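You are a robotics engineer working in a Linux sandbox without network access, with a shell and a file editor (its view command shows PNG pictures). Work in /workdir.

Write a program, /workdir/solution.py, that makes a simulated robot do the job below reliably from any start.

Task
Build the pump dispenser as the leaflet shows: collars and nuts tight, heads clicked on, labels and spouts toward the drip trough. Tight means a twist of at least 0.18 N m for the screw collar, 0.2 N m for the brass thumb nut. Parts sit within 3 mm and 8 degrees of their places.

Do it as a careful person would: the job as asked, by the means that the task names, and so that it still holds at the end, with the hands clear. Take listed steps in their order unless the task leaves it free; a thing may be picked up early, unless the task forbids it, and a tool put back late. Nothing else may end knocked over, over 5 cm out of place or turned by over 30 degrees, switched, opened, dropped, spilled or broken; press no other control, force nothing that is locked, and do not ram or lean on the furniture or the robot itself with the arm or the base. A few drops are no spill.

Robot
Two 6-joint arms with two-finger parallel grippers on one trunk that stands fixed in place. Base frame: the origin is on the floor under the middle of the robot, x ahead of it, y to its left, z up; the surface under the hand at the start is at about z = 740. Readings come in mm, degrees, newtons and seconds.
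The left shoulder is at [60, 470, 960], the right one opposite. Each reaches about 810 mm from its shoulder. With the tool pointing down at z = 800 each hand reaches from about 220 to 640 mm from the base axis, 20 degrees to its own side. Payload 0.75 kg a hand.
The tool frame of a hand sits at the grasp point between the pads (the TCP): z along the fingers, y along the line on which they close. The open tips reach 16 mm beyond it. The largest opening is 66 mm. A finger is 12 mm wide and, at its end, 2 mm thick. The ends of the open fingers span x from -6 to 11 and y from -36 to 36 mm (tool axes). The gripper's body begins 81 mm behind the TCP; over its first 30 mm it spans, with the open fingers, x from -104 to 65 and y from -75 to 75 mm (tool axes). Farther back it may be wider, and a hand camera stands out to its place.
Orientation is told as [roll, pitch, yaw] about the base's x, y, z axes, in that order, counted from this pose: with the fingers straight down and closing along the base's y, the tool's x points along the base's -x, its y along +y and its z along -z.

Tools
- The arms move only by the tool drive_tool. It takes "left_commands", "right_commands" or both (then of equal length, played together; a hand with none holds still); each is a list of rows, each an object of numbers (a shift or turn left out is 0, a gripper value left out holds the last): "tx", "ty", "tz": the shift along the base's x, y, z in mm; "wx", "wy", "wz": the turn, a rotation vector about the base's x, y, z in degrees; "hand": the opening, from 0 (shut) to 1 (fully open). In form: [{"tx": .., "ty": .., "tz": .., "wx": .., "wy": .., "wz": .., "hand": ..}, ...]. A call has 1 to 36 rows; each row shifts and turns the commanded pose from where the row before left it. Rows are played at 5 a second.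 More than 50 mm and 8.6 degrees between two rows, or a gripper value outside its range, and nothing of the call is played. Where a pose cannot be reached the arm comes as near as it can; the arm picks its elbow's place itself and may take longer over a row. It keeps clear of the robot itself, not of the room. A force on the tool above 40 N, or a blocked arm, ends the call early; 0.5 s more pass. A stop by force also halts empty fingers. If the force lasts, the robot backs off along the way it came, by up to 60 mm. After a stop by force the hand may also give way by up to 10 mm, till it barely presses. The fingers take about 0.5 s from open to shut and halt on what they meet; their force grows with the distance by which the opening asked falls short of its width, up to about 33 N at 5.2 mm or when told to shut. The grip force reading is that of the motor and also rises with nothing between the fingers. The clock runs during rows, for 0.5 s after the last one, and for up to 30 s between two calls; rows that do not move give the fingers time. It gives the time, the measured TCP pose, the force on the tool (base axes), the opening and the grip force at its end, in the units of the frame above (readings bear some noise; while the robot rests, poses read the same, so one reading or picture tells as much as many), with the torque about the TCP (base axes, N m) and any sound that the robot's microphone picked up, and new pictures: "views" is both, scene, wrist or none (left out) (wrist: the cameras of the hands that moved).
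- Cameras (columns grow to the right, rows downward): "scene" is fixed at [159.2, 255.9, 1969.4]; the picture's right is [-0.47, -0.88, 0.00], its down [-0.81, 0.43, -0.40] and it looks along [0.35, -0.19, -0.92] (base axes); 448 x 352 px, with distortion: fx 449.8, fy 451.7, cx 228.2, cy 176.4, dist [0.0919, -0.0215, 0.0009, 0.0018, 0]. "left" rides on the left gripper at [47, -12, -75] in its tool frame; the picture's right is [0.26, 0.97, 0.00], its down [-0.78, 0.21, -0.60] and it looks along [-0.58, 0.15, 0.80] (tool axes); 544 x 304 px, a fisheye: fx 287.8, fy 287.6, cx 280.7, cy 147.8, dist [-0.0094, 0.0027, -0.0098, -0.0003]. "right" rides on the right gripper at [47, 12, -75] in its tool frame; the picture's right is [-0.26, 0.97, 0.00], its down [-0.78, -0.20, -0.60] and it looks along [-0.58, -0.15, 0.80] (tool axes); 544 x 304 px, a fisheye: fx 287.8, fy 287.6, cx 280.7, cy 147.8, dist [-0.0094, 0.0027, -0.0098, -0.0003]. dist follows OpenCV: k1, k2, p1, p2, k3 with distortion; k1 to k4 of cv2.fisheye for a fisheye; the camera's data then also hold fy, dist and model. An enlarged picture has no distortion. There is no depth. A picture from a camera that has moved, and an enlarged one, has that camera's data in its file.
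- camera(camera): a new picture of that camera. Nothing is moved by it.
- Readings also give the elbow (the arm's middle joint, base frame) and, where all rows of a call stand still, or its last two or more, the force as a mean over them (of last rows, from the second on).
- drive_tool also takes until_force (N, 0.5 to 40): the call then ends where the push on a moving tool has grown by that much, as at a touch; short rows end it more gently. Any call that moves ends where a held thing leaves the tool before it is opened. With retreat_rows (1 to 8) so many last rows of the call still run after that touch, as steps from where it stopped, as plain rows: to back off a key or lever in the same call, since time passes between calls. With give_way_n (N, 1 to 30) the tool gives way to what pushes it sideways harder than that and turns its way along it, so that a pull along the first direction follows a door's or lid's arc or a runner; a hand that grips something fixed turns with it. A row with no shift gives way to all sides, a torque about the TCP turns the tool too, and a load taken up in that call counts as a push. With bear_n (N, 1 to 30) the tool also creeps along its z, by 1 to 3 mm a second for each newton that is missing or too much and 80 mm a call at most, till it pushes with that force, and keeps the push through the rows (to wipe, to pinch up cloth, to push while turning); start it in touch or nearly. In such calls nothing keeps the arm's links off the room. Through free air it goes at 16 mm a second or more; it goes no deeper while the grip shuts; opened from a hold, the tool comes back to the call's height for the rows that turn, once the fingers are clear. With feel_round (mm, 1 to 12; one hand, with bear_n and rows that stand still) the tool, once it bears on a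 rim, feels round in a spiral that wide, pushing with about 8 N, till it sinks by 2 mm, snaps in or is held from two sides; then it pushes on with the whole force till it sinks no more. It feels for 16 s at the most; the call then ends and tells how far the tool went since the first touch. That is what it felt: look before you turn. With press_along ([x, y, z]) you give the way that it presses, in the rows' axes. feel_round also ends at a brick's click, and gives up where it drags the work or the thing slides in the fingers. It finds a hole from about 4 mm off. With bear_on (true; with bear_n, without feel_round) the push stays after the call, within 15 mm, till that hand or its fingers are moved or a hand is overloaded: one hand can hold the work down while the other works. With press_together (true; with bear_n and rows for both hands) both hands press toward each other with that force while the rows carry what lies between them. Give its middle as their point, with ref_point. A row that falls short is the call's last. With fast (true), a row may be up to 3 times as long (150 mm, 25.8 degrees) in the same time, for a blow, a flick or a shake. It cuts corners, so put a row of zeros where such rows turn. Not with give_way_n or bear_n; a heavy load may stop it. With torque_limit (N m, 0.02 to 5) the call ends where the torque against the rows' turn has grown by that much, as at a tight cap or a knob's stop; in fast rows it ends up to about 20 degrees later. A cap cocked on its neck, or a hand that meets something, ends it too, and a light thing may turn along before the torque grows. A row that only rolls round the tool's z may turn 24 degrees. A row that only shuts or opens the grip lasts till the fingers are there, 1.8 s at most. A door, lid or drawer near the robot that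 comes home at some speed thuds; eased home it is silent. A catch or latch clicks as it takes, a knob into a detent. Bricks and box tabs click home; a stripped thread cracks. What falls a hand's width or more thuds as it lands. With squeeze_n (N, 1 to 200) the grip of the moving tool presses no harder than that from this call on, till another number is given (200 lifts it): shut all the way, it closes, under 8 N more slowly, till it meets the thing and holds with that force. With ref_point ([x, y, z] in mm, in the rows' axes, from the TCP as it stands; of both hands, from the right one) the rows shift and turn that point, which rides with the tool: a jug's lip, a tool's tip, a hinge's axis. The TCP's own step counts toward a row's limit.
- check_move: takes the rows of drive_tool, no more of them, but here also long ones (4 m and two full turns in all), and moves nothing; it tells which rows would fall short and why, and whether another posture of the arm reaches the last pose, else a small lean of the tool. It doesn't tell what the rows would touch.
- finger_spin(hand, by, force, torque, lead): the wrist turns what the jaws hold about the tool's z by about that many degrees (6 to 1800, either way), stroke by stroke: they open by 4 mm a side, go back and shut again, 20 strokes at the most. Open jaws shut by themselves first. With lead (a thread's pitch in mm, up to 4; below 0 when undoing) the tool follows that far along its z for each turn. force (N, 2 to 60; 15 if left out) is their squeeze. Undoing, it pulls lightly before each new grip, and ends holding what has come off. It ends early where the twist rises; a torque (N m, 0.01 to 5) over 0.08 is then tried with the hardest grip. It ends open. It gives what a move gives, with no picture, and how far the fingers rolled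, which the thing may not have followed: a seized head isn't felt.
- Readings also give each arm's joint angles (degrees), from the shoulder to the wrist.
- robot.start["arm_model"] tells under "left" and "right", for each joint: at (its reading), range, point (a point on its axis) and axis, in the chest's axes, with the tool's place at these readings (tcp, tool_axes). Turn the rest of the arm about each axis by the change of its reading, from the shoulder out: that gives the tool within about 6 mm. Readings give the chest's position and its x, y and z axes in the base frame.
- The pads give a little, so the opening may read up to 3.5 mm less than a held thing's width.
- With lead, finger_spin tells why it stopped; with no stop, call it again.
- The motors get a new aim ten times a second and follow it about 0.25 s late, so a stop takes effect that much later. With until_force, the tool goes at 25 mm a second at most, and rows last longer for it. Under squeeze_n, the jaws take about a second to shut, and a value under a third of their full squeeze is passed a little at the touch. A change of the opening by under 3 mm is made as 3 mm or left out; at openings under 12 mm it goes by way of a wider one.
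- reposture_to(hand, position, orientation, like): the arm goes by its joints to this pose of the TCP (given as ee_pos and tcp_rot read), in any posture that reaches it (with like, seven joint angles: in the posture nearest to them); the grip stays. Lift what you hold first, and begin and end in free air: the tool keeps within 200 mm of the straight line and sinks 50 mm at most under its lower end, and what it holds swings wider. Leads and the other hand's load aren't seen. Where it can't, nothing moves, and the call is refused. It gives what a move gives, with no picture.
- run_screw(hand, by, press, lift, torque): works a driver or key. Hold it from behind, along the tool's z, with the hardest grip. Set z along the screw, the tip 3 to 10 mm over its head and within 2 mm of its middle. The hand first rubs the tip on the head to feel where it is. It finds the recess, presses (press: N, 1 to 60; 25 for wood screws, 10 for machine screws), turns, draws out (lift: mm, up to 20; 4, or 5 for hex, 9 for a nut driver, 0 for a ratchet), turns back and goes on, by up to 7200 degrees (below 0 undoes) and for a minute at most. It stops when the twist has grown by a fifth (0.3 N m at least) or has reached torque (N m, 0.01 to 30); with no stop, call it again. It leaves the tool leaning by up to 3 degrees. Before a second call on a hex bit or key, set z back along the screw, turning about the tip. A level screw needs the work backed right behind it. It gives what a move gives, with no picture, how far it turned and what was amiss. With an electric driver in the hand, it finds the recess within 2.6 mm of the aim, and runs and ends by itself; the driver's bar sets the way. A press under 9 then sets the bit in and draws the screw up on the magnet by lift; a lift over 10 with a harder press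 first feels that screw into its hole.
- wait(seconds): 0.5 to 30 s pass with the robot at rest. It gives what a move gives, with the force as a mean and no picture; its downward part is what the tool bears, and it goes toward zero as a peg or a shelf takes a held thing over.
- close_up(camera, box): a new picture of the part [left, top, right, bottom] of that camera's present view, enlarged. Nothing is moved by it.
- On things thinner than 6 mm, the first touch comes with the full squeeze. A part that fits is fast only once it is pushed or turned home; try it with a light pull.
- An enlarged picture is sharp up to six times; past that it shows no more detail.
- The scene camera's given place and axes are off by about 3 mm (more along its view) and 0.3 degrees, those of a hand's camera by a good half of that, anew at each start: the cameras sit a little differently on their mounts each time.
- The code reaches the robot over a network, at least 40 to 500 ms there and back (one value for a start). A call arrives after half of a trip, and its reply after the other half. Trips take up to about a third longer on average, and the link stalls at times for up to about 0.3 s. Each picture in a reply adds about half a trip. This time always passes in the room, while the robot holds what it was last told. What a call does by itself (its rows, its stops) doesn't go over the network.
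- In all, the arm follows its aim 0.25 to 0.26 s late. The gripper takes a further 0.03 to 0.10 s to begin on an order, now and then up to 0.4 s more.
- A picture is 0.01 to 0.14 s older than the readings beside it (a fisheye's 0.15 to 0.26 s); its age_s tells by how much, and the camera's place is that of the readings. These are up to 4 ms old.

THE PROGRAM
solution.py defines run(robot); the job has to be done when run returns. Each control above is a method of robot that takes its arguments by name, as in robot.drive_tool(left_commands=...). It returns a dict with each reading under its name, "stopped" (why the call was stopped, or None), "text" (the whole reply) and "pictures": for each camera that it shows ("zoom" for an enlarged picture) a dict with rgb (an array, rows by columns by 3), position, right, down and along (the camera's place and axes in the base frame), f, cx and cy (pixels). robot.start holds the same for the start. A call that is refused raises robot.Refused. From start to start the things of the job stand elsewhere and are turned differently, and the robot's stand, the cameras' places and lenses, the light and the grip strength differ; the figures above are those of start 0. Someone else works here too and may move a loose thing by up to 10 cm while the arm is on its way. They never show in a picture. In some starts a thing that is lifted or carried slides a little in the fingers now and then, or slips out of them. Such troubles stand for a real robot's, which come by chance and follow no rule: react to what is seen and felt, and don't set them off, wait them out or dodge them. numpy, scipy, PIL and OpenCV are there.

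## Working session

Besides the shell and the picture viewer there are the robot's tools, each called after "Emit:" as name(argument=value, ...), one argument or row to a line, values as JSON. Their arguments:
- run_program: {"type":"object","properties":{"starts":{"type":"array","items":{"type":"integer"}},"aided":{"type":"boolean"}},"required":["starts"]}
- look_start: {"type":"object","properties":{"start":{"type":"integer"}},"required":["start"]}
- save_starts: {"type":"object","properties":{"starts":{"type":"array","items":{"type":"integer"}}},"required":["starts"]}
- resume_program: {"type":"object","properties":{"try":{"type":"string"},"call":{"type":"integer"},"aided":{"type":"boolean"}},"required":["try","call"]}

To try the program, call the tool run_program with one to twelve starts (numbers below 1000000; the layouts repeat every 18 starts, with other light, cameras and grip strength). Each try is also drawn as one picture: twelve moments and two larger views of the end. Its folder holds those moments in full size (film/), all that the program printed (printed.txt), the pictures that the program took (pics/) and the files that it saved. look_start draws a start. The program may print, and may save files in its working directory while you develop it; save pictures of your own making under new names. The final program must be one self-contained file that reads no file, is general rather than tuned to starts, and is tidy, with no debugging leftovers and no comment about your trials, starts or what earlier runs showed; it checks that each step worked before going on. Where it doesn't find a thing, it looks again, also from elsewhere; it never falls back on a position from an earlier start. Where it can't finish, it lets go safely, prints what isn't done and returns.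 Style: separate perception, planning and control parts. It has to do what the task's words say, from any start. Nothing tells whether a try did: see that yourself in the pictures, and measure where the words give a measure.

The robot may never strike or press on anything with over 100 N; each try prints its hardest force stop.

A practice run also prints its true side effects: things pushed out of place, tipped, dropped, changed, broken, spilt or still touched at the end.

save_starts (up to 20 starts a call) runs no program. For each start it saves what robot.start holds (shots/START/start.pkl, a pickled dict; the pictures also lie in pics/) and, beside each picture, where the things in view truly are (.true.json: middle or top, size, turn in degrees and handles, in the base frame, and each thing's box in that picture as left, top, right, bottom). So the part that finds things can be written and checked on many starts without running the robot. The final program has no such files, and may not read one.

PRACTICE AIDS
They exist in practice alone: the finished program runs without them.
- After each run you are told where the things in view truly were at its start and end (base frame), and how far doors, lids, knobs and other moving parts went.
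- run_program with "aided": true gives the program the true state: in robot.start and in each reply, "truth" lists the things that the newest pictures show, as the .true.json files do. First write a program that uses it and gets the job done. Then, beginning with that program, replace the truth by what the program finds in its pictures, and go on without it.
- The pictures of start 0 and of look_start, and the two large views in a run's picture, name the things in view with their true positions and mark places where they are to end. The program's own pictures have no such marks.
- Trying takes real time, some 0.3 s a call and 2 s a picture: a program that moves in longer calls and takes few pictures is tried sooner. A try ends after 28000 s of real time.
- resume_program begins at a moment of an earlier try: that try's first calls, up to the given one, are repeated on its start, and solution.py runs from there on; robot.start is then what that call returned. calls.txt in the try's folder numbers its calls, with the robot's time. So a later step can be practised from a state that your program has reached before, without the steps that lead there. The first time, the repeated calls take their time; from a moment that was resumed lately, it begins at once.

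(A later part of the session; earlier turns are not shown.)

```bash
cd /workdir && wc -l src/* && ls runs | tail
```

```text
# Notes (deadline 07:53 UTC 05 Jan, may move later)
Leaflet: 1 stand, 2 trough into seat in front of pockets, 3 flasks (orange left(+y), white mid, green right; labels to trough), 4 tubes, 5 collars, 6 bar, 7 two nuts, 8 heads (spouts to trough).
truth lists omit the second nut. dev/tab.py prints layouts. dev/montage.py out cols scale files.
Arm: upper 306, forearm 300, wrist->TCP 200. Stand is beyond straight-down reach of both arms.
   271 src/a_geometry.py
   292 src/b_parts.py
   261 src/c_view.py
   207 src/d_world.py
   233 src/e_eyes.py
   456 src/f_plan.py
   189 src/g_arm.py
   244 src/h_robot.py
   107 src/i_fasten.py
   189 src/j_job.py
  2449 total
017_start44
017_start51
018_start10
018_start51
019_start10
020_start10
021_start36
021_start51
022_start46
022_start69
```

```bash
cd /workdir && cat src/a_geometry.py src/b_parts.py
```

```text
"""Builds the pump dispenser with two soft arms.

The left arm pulls the stand into its own reach and assembles the parts in the leaflet's order;
the right arm passes it the parts that lie too far off. Every grasp and every fit is aimed by
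matching edge models of the parts to the hand camera's picture.

Units are millimetres, degrees and newtons; a pose is a 4 x 4 matrix.
"""
import contextlib
import copy
import functools
import itertools
from dataclasses import dataclass, replace

import cv2
import numpy as np
from scipy.spatial.transform import Rotation

# ======================================================================================
# Geometry
# ======================================================================================

TABLE_Z = 740.0
TABLE_AREA = np.array([(225.0, -570.0), (830.0, 630.0)])      # where things are laid out
TABLE_TOP = np.array([(200.0, -750.0), (900.0, 750.0)])       # where they may roll
UP = np.array([0.0, 0.0, 1.0])


def unit(v):
    v = np.asarray(v, float)
    return v / np.maximum(np.linalg.norm(v, axis=-1, keepdims=True), 1e-9)


def wrap(angle, period=360.0):
    return (angle + period / 2) % period - period / 2


def turn(vector):
    """The rotation matrix of a rotation vector."""
    return cv2.Rodrigues(np.radians(np.asarray(vector, float)))[0]


def turn_vector(rotation):
    return Rotation.from_matrix(rotation).as_rotvec(degrees=True)


def pose_of(position=(0, 0, 0), rotation=None):
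    pose = np.eye(4)
    pose[:3, 3] = position
    if rotation is not None:
        pose[:3, :3] = rotation
    return pose


def upright(x, y, z=TABLE_Z, yaw=0.0):
    return pose_of((x, y, z), turn((0, 0, yaw)))


def inverse(pose):
    return pose_of(-pose[:3, :3].T @ pose[:3, 3], pose[:3, :3].T)


def apply(pose, points):
    return np.asarray(points, float) @ pose[:3, :3].T + pose[:3, 3]


def shifted(pose, shift):
    return pose_of(pose[:3, 3] + shift, pose[:3, :3])


def spun(pose, angle):
    return pose @ pose_of(rotation=turn(angle * UP))


def yaw_of(pose):
    return np.degrees(np.arctan2(pose[1, 0], pose[0, 0]))


def tilt_of(pose):
    return np.degrees(np.arccos(np.clip(pose[2, 2], -1, 1)))


def heading(vector):
    return np.degrees(np.arctan2(vector[1], vector[0]))


def twist_about(pivot, twist):
    """The motion that shifts a pivot by twist[:3] and turns about it by twist[3:]."""
    rotation = turn(twist[3:])
    return pose_of(pivot + twist[:3] - rotation @ pivot, rotation)


def twist_between(start, end, pivot=None):
    """The twist about a pivot (the start's origin, unless given) that leads from start to end."""
    pivot = start[:3, 3] if pivot is None else pivot
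    motion = end @ inverse(start)
    return np.r_[apply(motion, pivot) - pivot, turn_vector(motion[:3, :3])]


def lever(pose, pivot):
    """The matrix that turns a twist in a pose's own axes into a twist about the pivot."""
    rotation = pose[:3, :3]
    swing = np.radians(np.cross(rotation.T, pivot - pose[:3, 3]).T)
    return np.block([[rotation, swing], [np.zeros((3, 3)), rotation]])


def blend(start, end, share):
    return twist_about(start[:3, 3], share * twist_between(start, end)) @ start


def table_grid(step, area=TABLE_AREA):
    x, y = np.meshgrid(*(np.arange(low, high + 1, step) for low, high in np.transpose(area)))
    return np.c_[x.ravel(), y.ravel(), np.full(x.size, TABLE_Z)]


def around(point, radius):
    return np.clip(point[:2], *TABLE_TOP) + np.array([(-radius,), (radius,)])


def corners_of(box):
    return np.array(list(itertools.product(*np.transpose(box))), float)


def hoops(start, end, radius, count):
    """Rings of points along a rod."""
    angles = np.linspace(0, 2 * np.pi, 10, endpoint=False)
    ring = radius * np.c_[np.cos(angles), np.sin(angles)] @ np.linalg.svd((end - start)[None])[2][1:]
    return [centre + ring for centre in np.linspace(start, end, count)]


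class Shape:
    """The edges that a thing shows in a picture, and the boxes and rods that it fills."""

    SPACING = 2.5

    def __init__(self, dark=False):
        self.dark = dark
        self.points = np.zeros((0, 3))
        self.tangents = np.zeros((0, 3))
        self.radii = np.zeros(0)
        self.boxes = []
        self.rods = []

    def _add(self, points, tangents, radius):
        self.points = np.vstack([self.points, points])
        self.tangents = np.vstack([self.tangents, np.broadcast_to(tangents, points.shape)])
        self.radii = np.r_[self.radii, np.full(len(points), radius)]

    def line(self, start, end, radius=0.0):
        """A straight edge; with a radius, the two outlines of a rod about that line."""
        start, end = np.array(start, float), np.array(end, float)
        count = max(3, round(np.linalg.norm(end - start) / self.SPACING))
        points = start + (np.arange(count)[:, None] + 0.5) / count * (end - start)
        for side in (radius, -radius) if radius else (0.0,):
            self._add(points, unit(end - start), side)

    def loop(self, corners, radius=0.0):
        for start, end in zip(corners, corners[1:] + corners[:1]):
            self.line(start, end, radius)

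    def frame(self, x, y, z, half_x, half_y, radius=0.0):
        signs = ((1, 1), (1, -1), (-1, -1), (-1, 1))
        self.loop([(x + i * half_x, y + j * half_y, z) for i, j in signs], radius)

    def ring(self, x, y, z, radius):
        angles = np.linspace(0, 2 * np.pi, max(12, round(radius * 4)), endpoint=False)
        cos, sin, zero = np.cos(angles), np.sin(angles), 0 * angles
        self._add(np.c_[x + radius * cos, y + radius * sin, z + zero], np.c_[-sin, cos, zero], 0.0)

    def fill(self, x, y, low, high, half_x, half_y):
        self.boxes.append([(x - half_x, y - half_y, low), (x + half_x, y + half_y, high)])

    def box(self, x, y, low, high, half_x, half_y, solid=True):
        for z in (low, high):
            self.frame(x, y, z, half_x, half_y)
        for i, j in itertools.product((-half_x, half_x), (-half_y, half_y)):
            self.line((x + i, y + j, low), (x + i, y + j, high))
        if solid:
            self.fill(x, y, low, high, half_x, half_y)

    def rod(self, start, end, radius):
        self.line(start, end, radius)
        self.rods.append((np.array(start, float), np.array(end, float), radius))

    def cylinder(self, x, y, low, high, radius):
        self.rod((x, y, low), (x, y, high), radius)
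        self.ring(x, y, low, radius)
        self.ring(x, y, high, radius)

    def rounded_box(self, low, high, half_x, half_y, radius):
        a, b = half_x - radius, half_y - radius
        corners = [(a, b), (a, -b), (-a, -b), (-a, b)]
        for corner, following in zip(corners, corners[1:] + corners[:1]):
            self.rod((*corner, low + radius), (*corner, high - radius), radius)
            for z in (low + radius, high - radius):
                self.rod((*corner, z), (*following, z), radius)
        self.fill(0, 0, low, high, a, b)
        self.fill(0, 0, low + radius, high - radius, half_x, b)
        self.fill(0, 0, low + radius, high - radius, a, half_y)

    def skin(self):
        """Points on the surface, a few millimetres apart."""
        clouds = [self.points[self.radii == 0]]
        for start, end, radius in self.rods:
            clouds += hoops(start, end, radius, 2 + int(np.linalg.norm(end - start) / 8))
        for low, high in np.array(self.boxes):
            grid = np.array(list(itertools.product(*map(np.linspace, low, high, 2 + (high - low).astype(int) // 14))))
            clouds.append(grid[np.any((grid == low) | (grid == high), axis=1)])
        cloud = np.vstack(clouds)
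        return cloud[np.unique(np.floor(cloud / 4), axis=0, return_index=True)[1]]

    def hulls(self):
        """Convex point sets that cover it."""
        return ([corners_of(box) for box in self.boxes]
                + [np.vstack(hoops(start, end, radius, 2)) for start, end, radius in self.rods])

    def middle(self):
        return (self.skin.min(0) + self.skin.max(0)) / 2

    def radius(self):
        return np.linalg.norm(self.skin - self.middle, axis=1).max() + 1

    def core(self):
        """Some sixty points spread through the inside."""
        random = np.random.default_rng(0)
        clouds = [random.uniform(low, high, (1 + int(np.prod(np.subtract(high, low)) / 50), 3))
                  for low, high in self.boxes]
        for start, end, radius in self.rods:
            count = 1 + int(np.linalg.norm(end - start) * radius / 2)
            across = np.linalg.svd((end - start)[None])[2][1:]
            clouds.append(np.linspace(start, end, count) + random.uniform(-0.7, 0.7, (count, 2)) @ across * radius)
        return random.permutation(np.vstack(clouds))[:60]

    def edges(self, eye):
        """Edge points as seen from the eye, and the direction across each edge."""
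        sight = eye - self.points
        sight -= self.tangents * np.sum(sight * self.tangents, axis=1, keepdims=True)
        across = unit(np.cross(self.tangents, sight))
        radii = self.radii[:, None]
        lean = np.minimum(np.abs(radii) / (np.linalg.norm(sight, axis=1, keepdims=True) + 1e-6), 1)
        points = self.points + radii * np.sqrt(1 - lean ** 2) * across
        return points + np.abs(radii) * lean * unit(sight), across

    def depth(self, eye, rays, shrink=0.15):
        """How far each ray from the eye runs until it meets the shape (inf if it misses)."""
        nearest = np.full(len(rays), np.inf)
        slopes = 1 / np.where(np.abs(rays) < 1e-9, 1e-9, rays).T
        for low, high in self.boxes:
            a = (np.add(low, shrink) - eye)[:, None] * slopes
            b = (np.subtract(high, shrink) - eye)[:, None] * slopes
            enter, leave = np.minimum(a, b).max(0), np.maximum(a, b).min(0)
            nearest = np.where((enter < leave) & (leave > 0), np.minimum(nearest, enter), nearest)
        for start, end, radius in self.rods:
            length = np.linalg.norm(end - start)
            axis, offset = (end - start) / length, eye - start
            rise, height = rays @ axis + 1e-9, offset @ axis
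            a, b = 1 - rise ** 2 + 1e-8, rays @ offset - rise * height
            gap = b * b - a * (offset @ offset - height ** 2 - (radius - shrink) ** 2)
            root = np.sqrt(np.maximum(gap, 0))
            foot, top = -height / rise, (length - height) / rise
            enter = np.maximum((-b - root) / a, np.minimum(foot, top))
            leave = np.minimum((-b + root) / a, np.maximum(foot, top))
            nearest = np.where((enter < leave) & (leave > 0), np.minimum(nearest, enter), nearest)
        return nearest


# ======================================================================================
# The parts. Each frame lies under the part's middle, with -x toward label, spout or trough.
# ======================================================================================

PLATE = (57.0, 128.0, 10.0)         # half depth, half width, thickness
ROW_X, SEAT_X = 23.0, -32.0         # the row of pockets and posts; the trough's seat
POCKET_YS, POST_YS = (66.0, 0.0, -66.0), (112.0, -112.0)
POCKET_TOP, POST_TOP, STUD_TOP = 42.0, 122.0, 144.0
NECK_TOP, STEM_TOP, TUBE_LENGTH = 106.0, 39.0, 95.0
LABEL = np.array([-22.3, 0.0, 68.0])        # the middle of the print on a flask
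SLEEVE_YS, SLEEVE_TOP = (60.0, 0.0, -60.0), 109.0
CRADLE_TOP, BAR_THICKNESS = 18.0, 8.0
BAR_WEB = 7.3       # beside its middle hole: pads that close further than this have rolled the bar square to them


def stand_shape():
    shape = Shape()
    shape.box(0, 0, 0, PLATE[2], *PLATE[:2])
    for y in POCKET_YS:
        shape.box(ROW_X, y, PLATE[2], POCKET_TOP, 26, 26, solid=False)
        shape.frame(ROW_X, y, POCKET_TOP, 23.1, 23.1)
        for wall in (-24.5, 24.5):
            shape.fill(ROW_X + wall, y, PLATE[2], POCKET_TOP, 1.5, 26)
            shape.fill(ROW_X, y + wall, PLATE[2], POCKET_TOP, 26, 1.5)
        shape.loop([(ROW_X - 26.2, y + dy, z) for dy, z in ((-22, 28.7), (22, 28.7), (22, 41), (-22, 41))])
    for y in POST_YS:
        shape.cylinder(ROW_X, y, PLATE[2], POST_TOP, 6.5)
        shape.rod((ROW_X, y, POST_TOP), (ROW_X, y, STUD_TOP), 2.8)
        for dx, dy in ((17.8, 96.5), (20.2, 98.9)):
            rail = [(SEAT_X + x, np.sign(y) * end, 13) for x, end in ((-dx, 36), (-dx, dy), (dx, dy), (dx, 36))]
            for start, end in zip(rail, rail[1:]):
                shape.line(start, end)
    return shape


def trough_shape():
    shape = Shape(dark=True)
    shape.box(0, 0, 2, 17.5, 16.4, 90.2)
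    shape.box(0, 0, 2, 17.5, 11.6, 95)
    for x, y in itertools.product((-11.6, 11.6), (-90.2, 90.2)):
        shape.cylinder(x, y, 2, 17.5, 4.8)
    return shape


def flask_shape():
    shape = Shape()
    shape.rounded_box(0, 92, 22, 22, 5)
    shape.cylinder(0, 0, 92, NECK_TOP, 11.8)
    shape.ring(0, 0, NECK_TOP, 9)
    shape.loop([(-22.1, y, z) for y, z in ((-16.7, 42), (16.7, 42), (16.7, 82.5), (-16.7, 82.5))])
    return shape


def tube_shape():
    """The frame lies under the flange."""
    shape = Shape()
    for low, high, radius in ((0, 2, 12), (2, 16.5, 6.4), (19, STEM_TOP, 3.9)):
        shape.cylinder(0, 0, low, high, radius)
    shape.rod((0, 0, -28), (0, 0, -1), 7.5)
    shape.rod((0, 0, -TUBE_LENGTH), (0, 0, -36), 3)
    return shape


def collar_shape():
    shape = Shape(dark=True)
    shape.cylinder(0, 0, 0, 17, 16)
    return shape


def bar_shape():
    shape = Shape()
    shape.box(0, 0, 0, BAR_THICKNESS, 16, 125, solid=False)
    for side in (-1, 1):
        for x, y, half_x, half_y in ((12, 0, 4, 125), (0, 33, 16, 25), (0, 99.5, 16, 25.5)):
            shape.fill(side * x, side * y, 0, BAR_THICKNESS, half_x, half_y)
    for y in POCKET_YS + POST_YS:
        shape.ring(0, y, BAR_THICKNESS, 8.7 if y in POCKET_YS else 3.4)
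    return shape


def nut_shape():
    shape = Shape()
    shape.cylinder(0, 0, 5, 14.4, 12.9)
    shape.cylinder(0, 0, 0, 5, 6.9)
    shape.ring(0, 0, 15, 3.3)
    return shape


def head_shape():
    shape = Shape(dark=True)
    shape.cylinder(0, 0, 0, 21.2, 11.4)
    shape.rod((-10.4, 0, 18.1), (-39.7, 0, 18.1), 3.8)
    shape.rod((-39.7, 0, 18.1), (-46.2, 0, 10.8), 3.8)
    return shape


def rack_shape():
    shape = Shape()
    shape.box(0, 0, 0, 7, 28, 85)
    for y in SLEEVE_YS:
        shape.cylinder(0, y, 7, SLEEVE_TOP, 13)
    return shape


def cradle_shape():
    shape = Shape()
    shape.box(0, 0, 0, 4, 22, 72)
    for y in (-66, 66):
        shape.box(0, y, 4, CRADLE_TOP, 22, 6)
    return shape


def leaflet_shape():
    """A sheet that stands on its long edge."""
    shape = Shape()
    shape.loop([(0, 210, 0), (0, -210, 0), (0, -210, 299), (0, 210, 299)])
    shape.fill(0.5, 0, 0, 299, 0.5, 210)
    return shape


# Colours against the table's: bounds on log green, log red / green and log blue / green.
GREY = ((-0.55, -0.11, 0.08), (0.15, 0.0, 0.26))
SLATE = ((-1.1, -0.22, 0.1), (-0.2, -0.085, 0.4))
BLACK = ((-9.0, -0.16, 0.0), (-0.55, 0.06, 0.5))
WHITE = ((-0.12, -0.1, 0.045), (9.0, 0.03, 0.3))
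ORANGE = ((-1.2, 0.26, -9.0), (0.2, 9.0, -0.1))
GREEN = ((-1.2, -9.0, -0.5), (0.2, -0.22, 0.2))
BRASS = ((-1.2, 0.05, -9.0), (0.4, 0.3, -0.35))
WOOD = ((-1.0, 0.08, -0.4), (0.0, 0.3, -0.05))


@dataclass(frozen=True)
class Handle:
    """Where the pads close on a part."""
    point: tuple
    width: float
    approach: float             # the opening on the way there
    release: float              # the opening to let go of it


@dataclass(frozen=True, eq=False)
class Kind:
    name: str
    shape: Shape
    colour: tuple
    span: float = 360.0         # the range of turns about z that are told apart; 0 if round
    handles: tuple = ()         # the usual one, then those for awkward cases
    rests: tuple = (np.eye(4),)     # its poses on a table at the origin: as laid out, then as fallen
    lift: float = 25.0          # how far it has to rise to come free
    thread: float = 0.0         # how far it sinks in a turn
    tight: float = 0.0          # N m
    flat: tuple = ()            # two radii between which its top is flat and its underside is not

    @property
    def score(self):
        """How well it has to match to count as found."""
        return 0.68 if self.shape.dark else 0.5


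def lying(height, *turns):
    return pose_of(height * UP, functools.reduce(np.matmul, map(turn, turns)))


STANDING, SIDEWAYS, OVER = np.eye(4), (0, 90, 0), (0, 180, 0)
STAND = Kind("stand", stand_shape(), GREY)
TROUGH = Kind("drip trough", trough_shape(), BLACK, 180, (Handle((0, 0, 17), 33, 55, 40),))
SHAMPOO = Kind("shampoo flask", flask_shape(), ORANGE, 360, (Handle((0, 0, 101), 24, 46, 31),),
               (STANDING, lying(22, (0, -90, 0))))
CONDITIONER = replace(SHAMPOO, name="conditioner flask", colour=WHITE)
BODY_WASH = replace(SHAMPOO, name="body wash flask", colour=GREEN)
TUBE = Kind("dip tube", tube_shape(), WHITE, 0, (Handle((0, 0, 11), 13, 44, 22),), (lying(12, (0, 84.6, 0)),),
            lift=TUBE_LENGTH + 8)
COLLAR = Kind("screw collar", collar_shape(), BLACK, 0, (Handle((0, 0, 11), 32, 54, 39),),
              (STANDING, lying(16, SIDEWAYS), lying(17, OVER)), thread=3, tight=0.18, flat=(9.5, 13.8))
BAR = Kind("locking bar", bar_shape(), GREY, 180,
           (Handle((0, 0, 5), 32, 54, 41), *(Handle((x, 0, 4), 10, 22, 19) for x in (-11.5, 11.5))),
           (pose_of(CRADLE_TOP * UP), STANDING))
NUT = Kind("thumb nut", nut_shape(), BRASS, 0, (Handle((0, 0, 10), 25.5, 47, 37),),
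           (STANDING, lying(12.9, SIDEWAYS), lying(15, OVER)), thread=1, tight=0.2, flat=(5.5, 10.5))
HEAD = Kind("pump head", head_shape(), BLACK, 360, (Handle((0, 0, 11), 23, 45, 32), Handle((0, 0, 5), 23, 36, 30)),
            (STANDING, lying(11.4, SIDEWAYS), lying(22.5, OVER),
             lying(11.4, SIDEWAYS, (0, 0, 99.5)), lying(11.4, SIDEWAYS, (0, 0, -99.5))))
RACK = Kind("tube rack", rack_shape(), SLATE, 180)
CRADLE = Kind("bar rest", cradle_shape(), WOOD, 180)
LEAFLET = Kind("leaflet", leaflet_shape(), WHITE, 60, rests=(lying(0, (0, 30, 0)),))
FLASKS = (SHAMPOO, CONDITIONER, BODY_WASH)      # from left to right, as on the leaflet


# ======================================================================================
# The robot
# ======================================================================================

SIDES = {"left": -1, "right": 1}
TOOL_DOWN = np.diag([-1.0, 1.0, -1.0])
UPPER_ARM, FOREARM, HAND_LENGTH = np.array([59.55, 0.0, 300.0]), 300.0, 200.0
FULL_OPENING, TIP_Z = 66.0, 16.0

# Convex hulls of a shut finger in the tool frame.
BLADE = np.array([(8.8, -0.2, 16), (8.8, 0.8, 16), (-1.2, -0.3, 16.1), (-29.5, 7.4, -68.5),
                  (24.9, 39.7, -68.5), (24.9, 9, -68.5), (-29.5, 39.7, -68.5)])
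KNUCKLE = np.array([(17.7 + 10.5 * np.cos(a), y, -50.5 + 10.5 * np.sin(a))
                    for a in np.radians(range(-90, 91, 30)) for y in (6, 25)]
                   + [(x, y, -80) for x in (-20, 18) for y in (8, 34)])
# The gripper's rail, its two cameras and the wrist as boxes in the tool frame.
HAND_BOXES = np.array([[(-38, -75, -150), (38, 75, -68)], [(-104, -28, -150), (0, 28, -81)],
                       [(0, -32, -120), (66, 32, -66)], [(-40, -45, -245), (40, 45, -150)]])


def shoulder(side):
    return np.array([60.0, -470.0 * SIDES[side], 960.0])


def links(side, joints):
    """The pose of each link; the last one is the tool."""
    roll, pitch = SIDES[side] * UP, np.array([0.0, 1.0, 0.0])
    offsets = (shoulder(side), 0 * UP, UPPER_ARM, FOREARM * UP, 0 * UP, HAND_LENGTH * UP)
    steps = [pose_of(offset, turn(angle * axis))
             for offset, axis, angle in zip(offsets, (roll, pitch, pitch, roll, pitch, roll), joints)]
    return list(itertools.accumulate(steps, np.matmul))


def tool_pose(side, joints):
    return links(side, joints)[-1]


def jacobian(side, joints, pivot=None):
    """The tool's twist about a pivot (the TCP, unless given) for each degree of each joint."""
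    poses = links(side, joints)
    pivot = poses[-1][:3, 3] if pivot is None else pivot
    axes = np.array([pose[:3, 1] if i in (1, 2, 4) else SIDES[side] * pose[:3, 2] for i, pose in enumerate(poses)])
    return np.c_[np.radians(np.cross(axes, [pivot - pose[:3, 3] for pose in poses])), axes].T


def joints_for(side, pose):
    """The elbow-up, wrist-down posture for a tool pose; the arm is straight if that is too far."""
    wrist = pose[:3, 3] - HAND_LENGTH * pose[:3, 2] - shoulder(side)
    upper, bend = np.linalg.norm(UPPER_ARM), np.arctan2(UPPER_ARM[0], UPPER_ARM[2])
    elbow = np.arccos(np.clip((wrist @ wrist - upper ** 2 - FOREARM ** 2) / (2 * upper * FOREARM), -1, 1))
    swing = np.arctan2(wrist[1], wrist[0])
    lift = (np.arctan2(np.hypot(wrist[0], wrist[1]), wrist[2])
            - np.arctan2(FOREARM * np.sin(elbow), upper + FOREARM * np.cos(elbow)))
    rest = (turn(np.degrees((0, 0, swing))) @ turn(np.degrees((0, lift + elbow, 0)))).T @ pose[:3, :3]
    sign = SIDES[side]
    return np.degrees([sign * swing, lift - bend, elbow + bend, sign * np.arctan2(rest[1, 2], rest[0, 2]),
                       np.arccos(np.clip(rest[2, 2], -1, 1)), sign * np.arctan2(rest[2, 1], -rest[2, 0])])


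def gravity_load(side, joints):
    """The hand's lever on each joint, in metres: the joints sag in proportion to it."""
    weight_at = apply(tool_pose(side, joints), (0, 0, -HAND_LENGTH / 2))
    return -np.degrees(jacobian(side, joints, weight_at)[2]) / 1000


def finger_hulls(opening):
    return [(hull + (0, opening / 2, 0)) * (1, side, 1) for hull in (BLADE, KNUCKLE) for side in (-1, 1)]


def hand_hulls(opening):
    return [corners_of(box) for box in HAND_BOXES] + finger_hulls(opening)


def arm_hulls(side, joints, opening):
    """Convex point sets that cover the whole arm."""
    *poses, tool = links(side, joints)
    base, elbow, wrist = (pose[:3, 3] for pose in poses[1:4])
    ball = 58 * unit(np.delete(list(itertools.product((-1, 0, 1), repeat=3)), 13, axis=0))
    spine = (base - 150 * UP, base, elbow, wrist)
    return ([np.r_[start + ball, end + ball] for start, end in zip(spine, spine[1:])]
            + [apply(tool, hull) for hull in hand_hulls(opening)])


def finger_shape(opening):
    """The edges of the fingers that stand out in their own hand's camera."""
    shape = Shape()
    for near, outer, far, far_base, outer_base, *_ in finger_hulls(opening)[:2]:
        shape.line(near, far)
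        shape.line(far, far + 0.55 * (far_base - far))
        shape.line(outer, outer + 0.45 * (outer_base - outer))
    return shape


def hand_distance(points, opening):
    """How far the nearest of some points in the tool frame is from the hand."""
    x, y, z = points[:, 0], np.abs(points[:, 1]) - opening / 2, points[:, 2]
    back = TIP_Z - z
    gaps = [np.c_[np.maximum(0.98 * (x - 9 - 0.24 * back), 0.95 * (-x - 1.5 - 0.33 * back)),
                  np.maximum(-y, 0.91 * (y - 1.5 - 0.46 * back)), np.maximum(-back, back - 90)]]
    gaps += [np.maximum(low - points, points - high) for low, high in HAND_BOXES]
    gaps = np.vstack(gaps)
    return np.min(np.linalg.norm(np.maximum(gaps, 0), axis=1) + np.minimum(gaps.max(1), 0), initial=np.inf)
```

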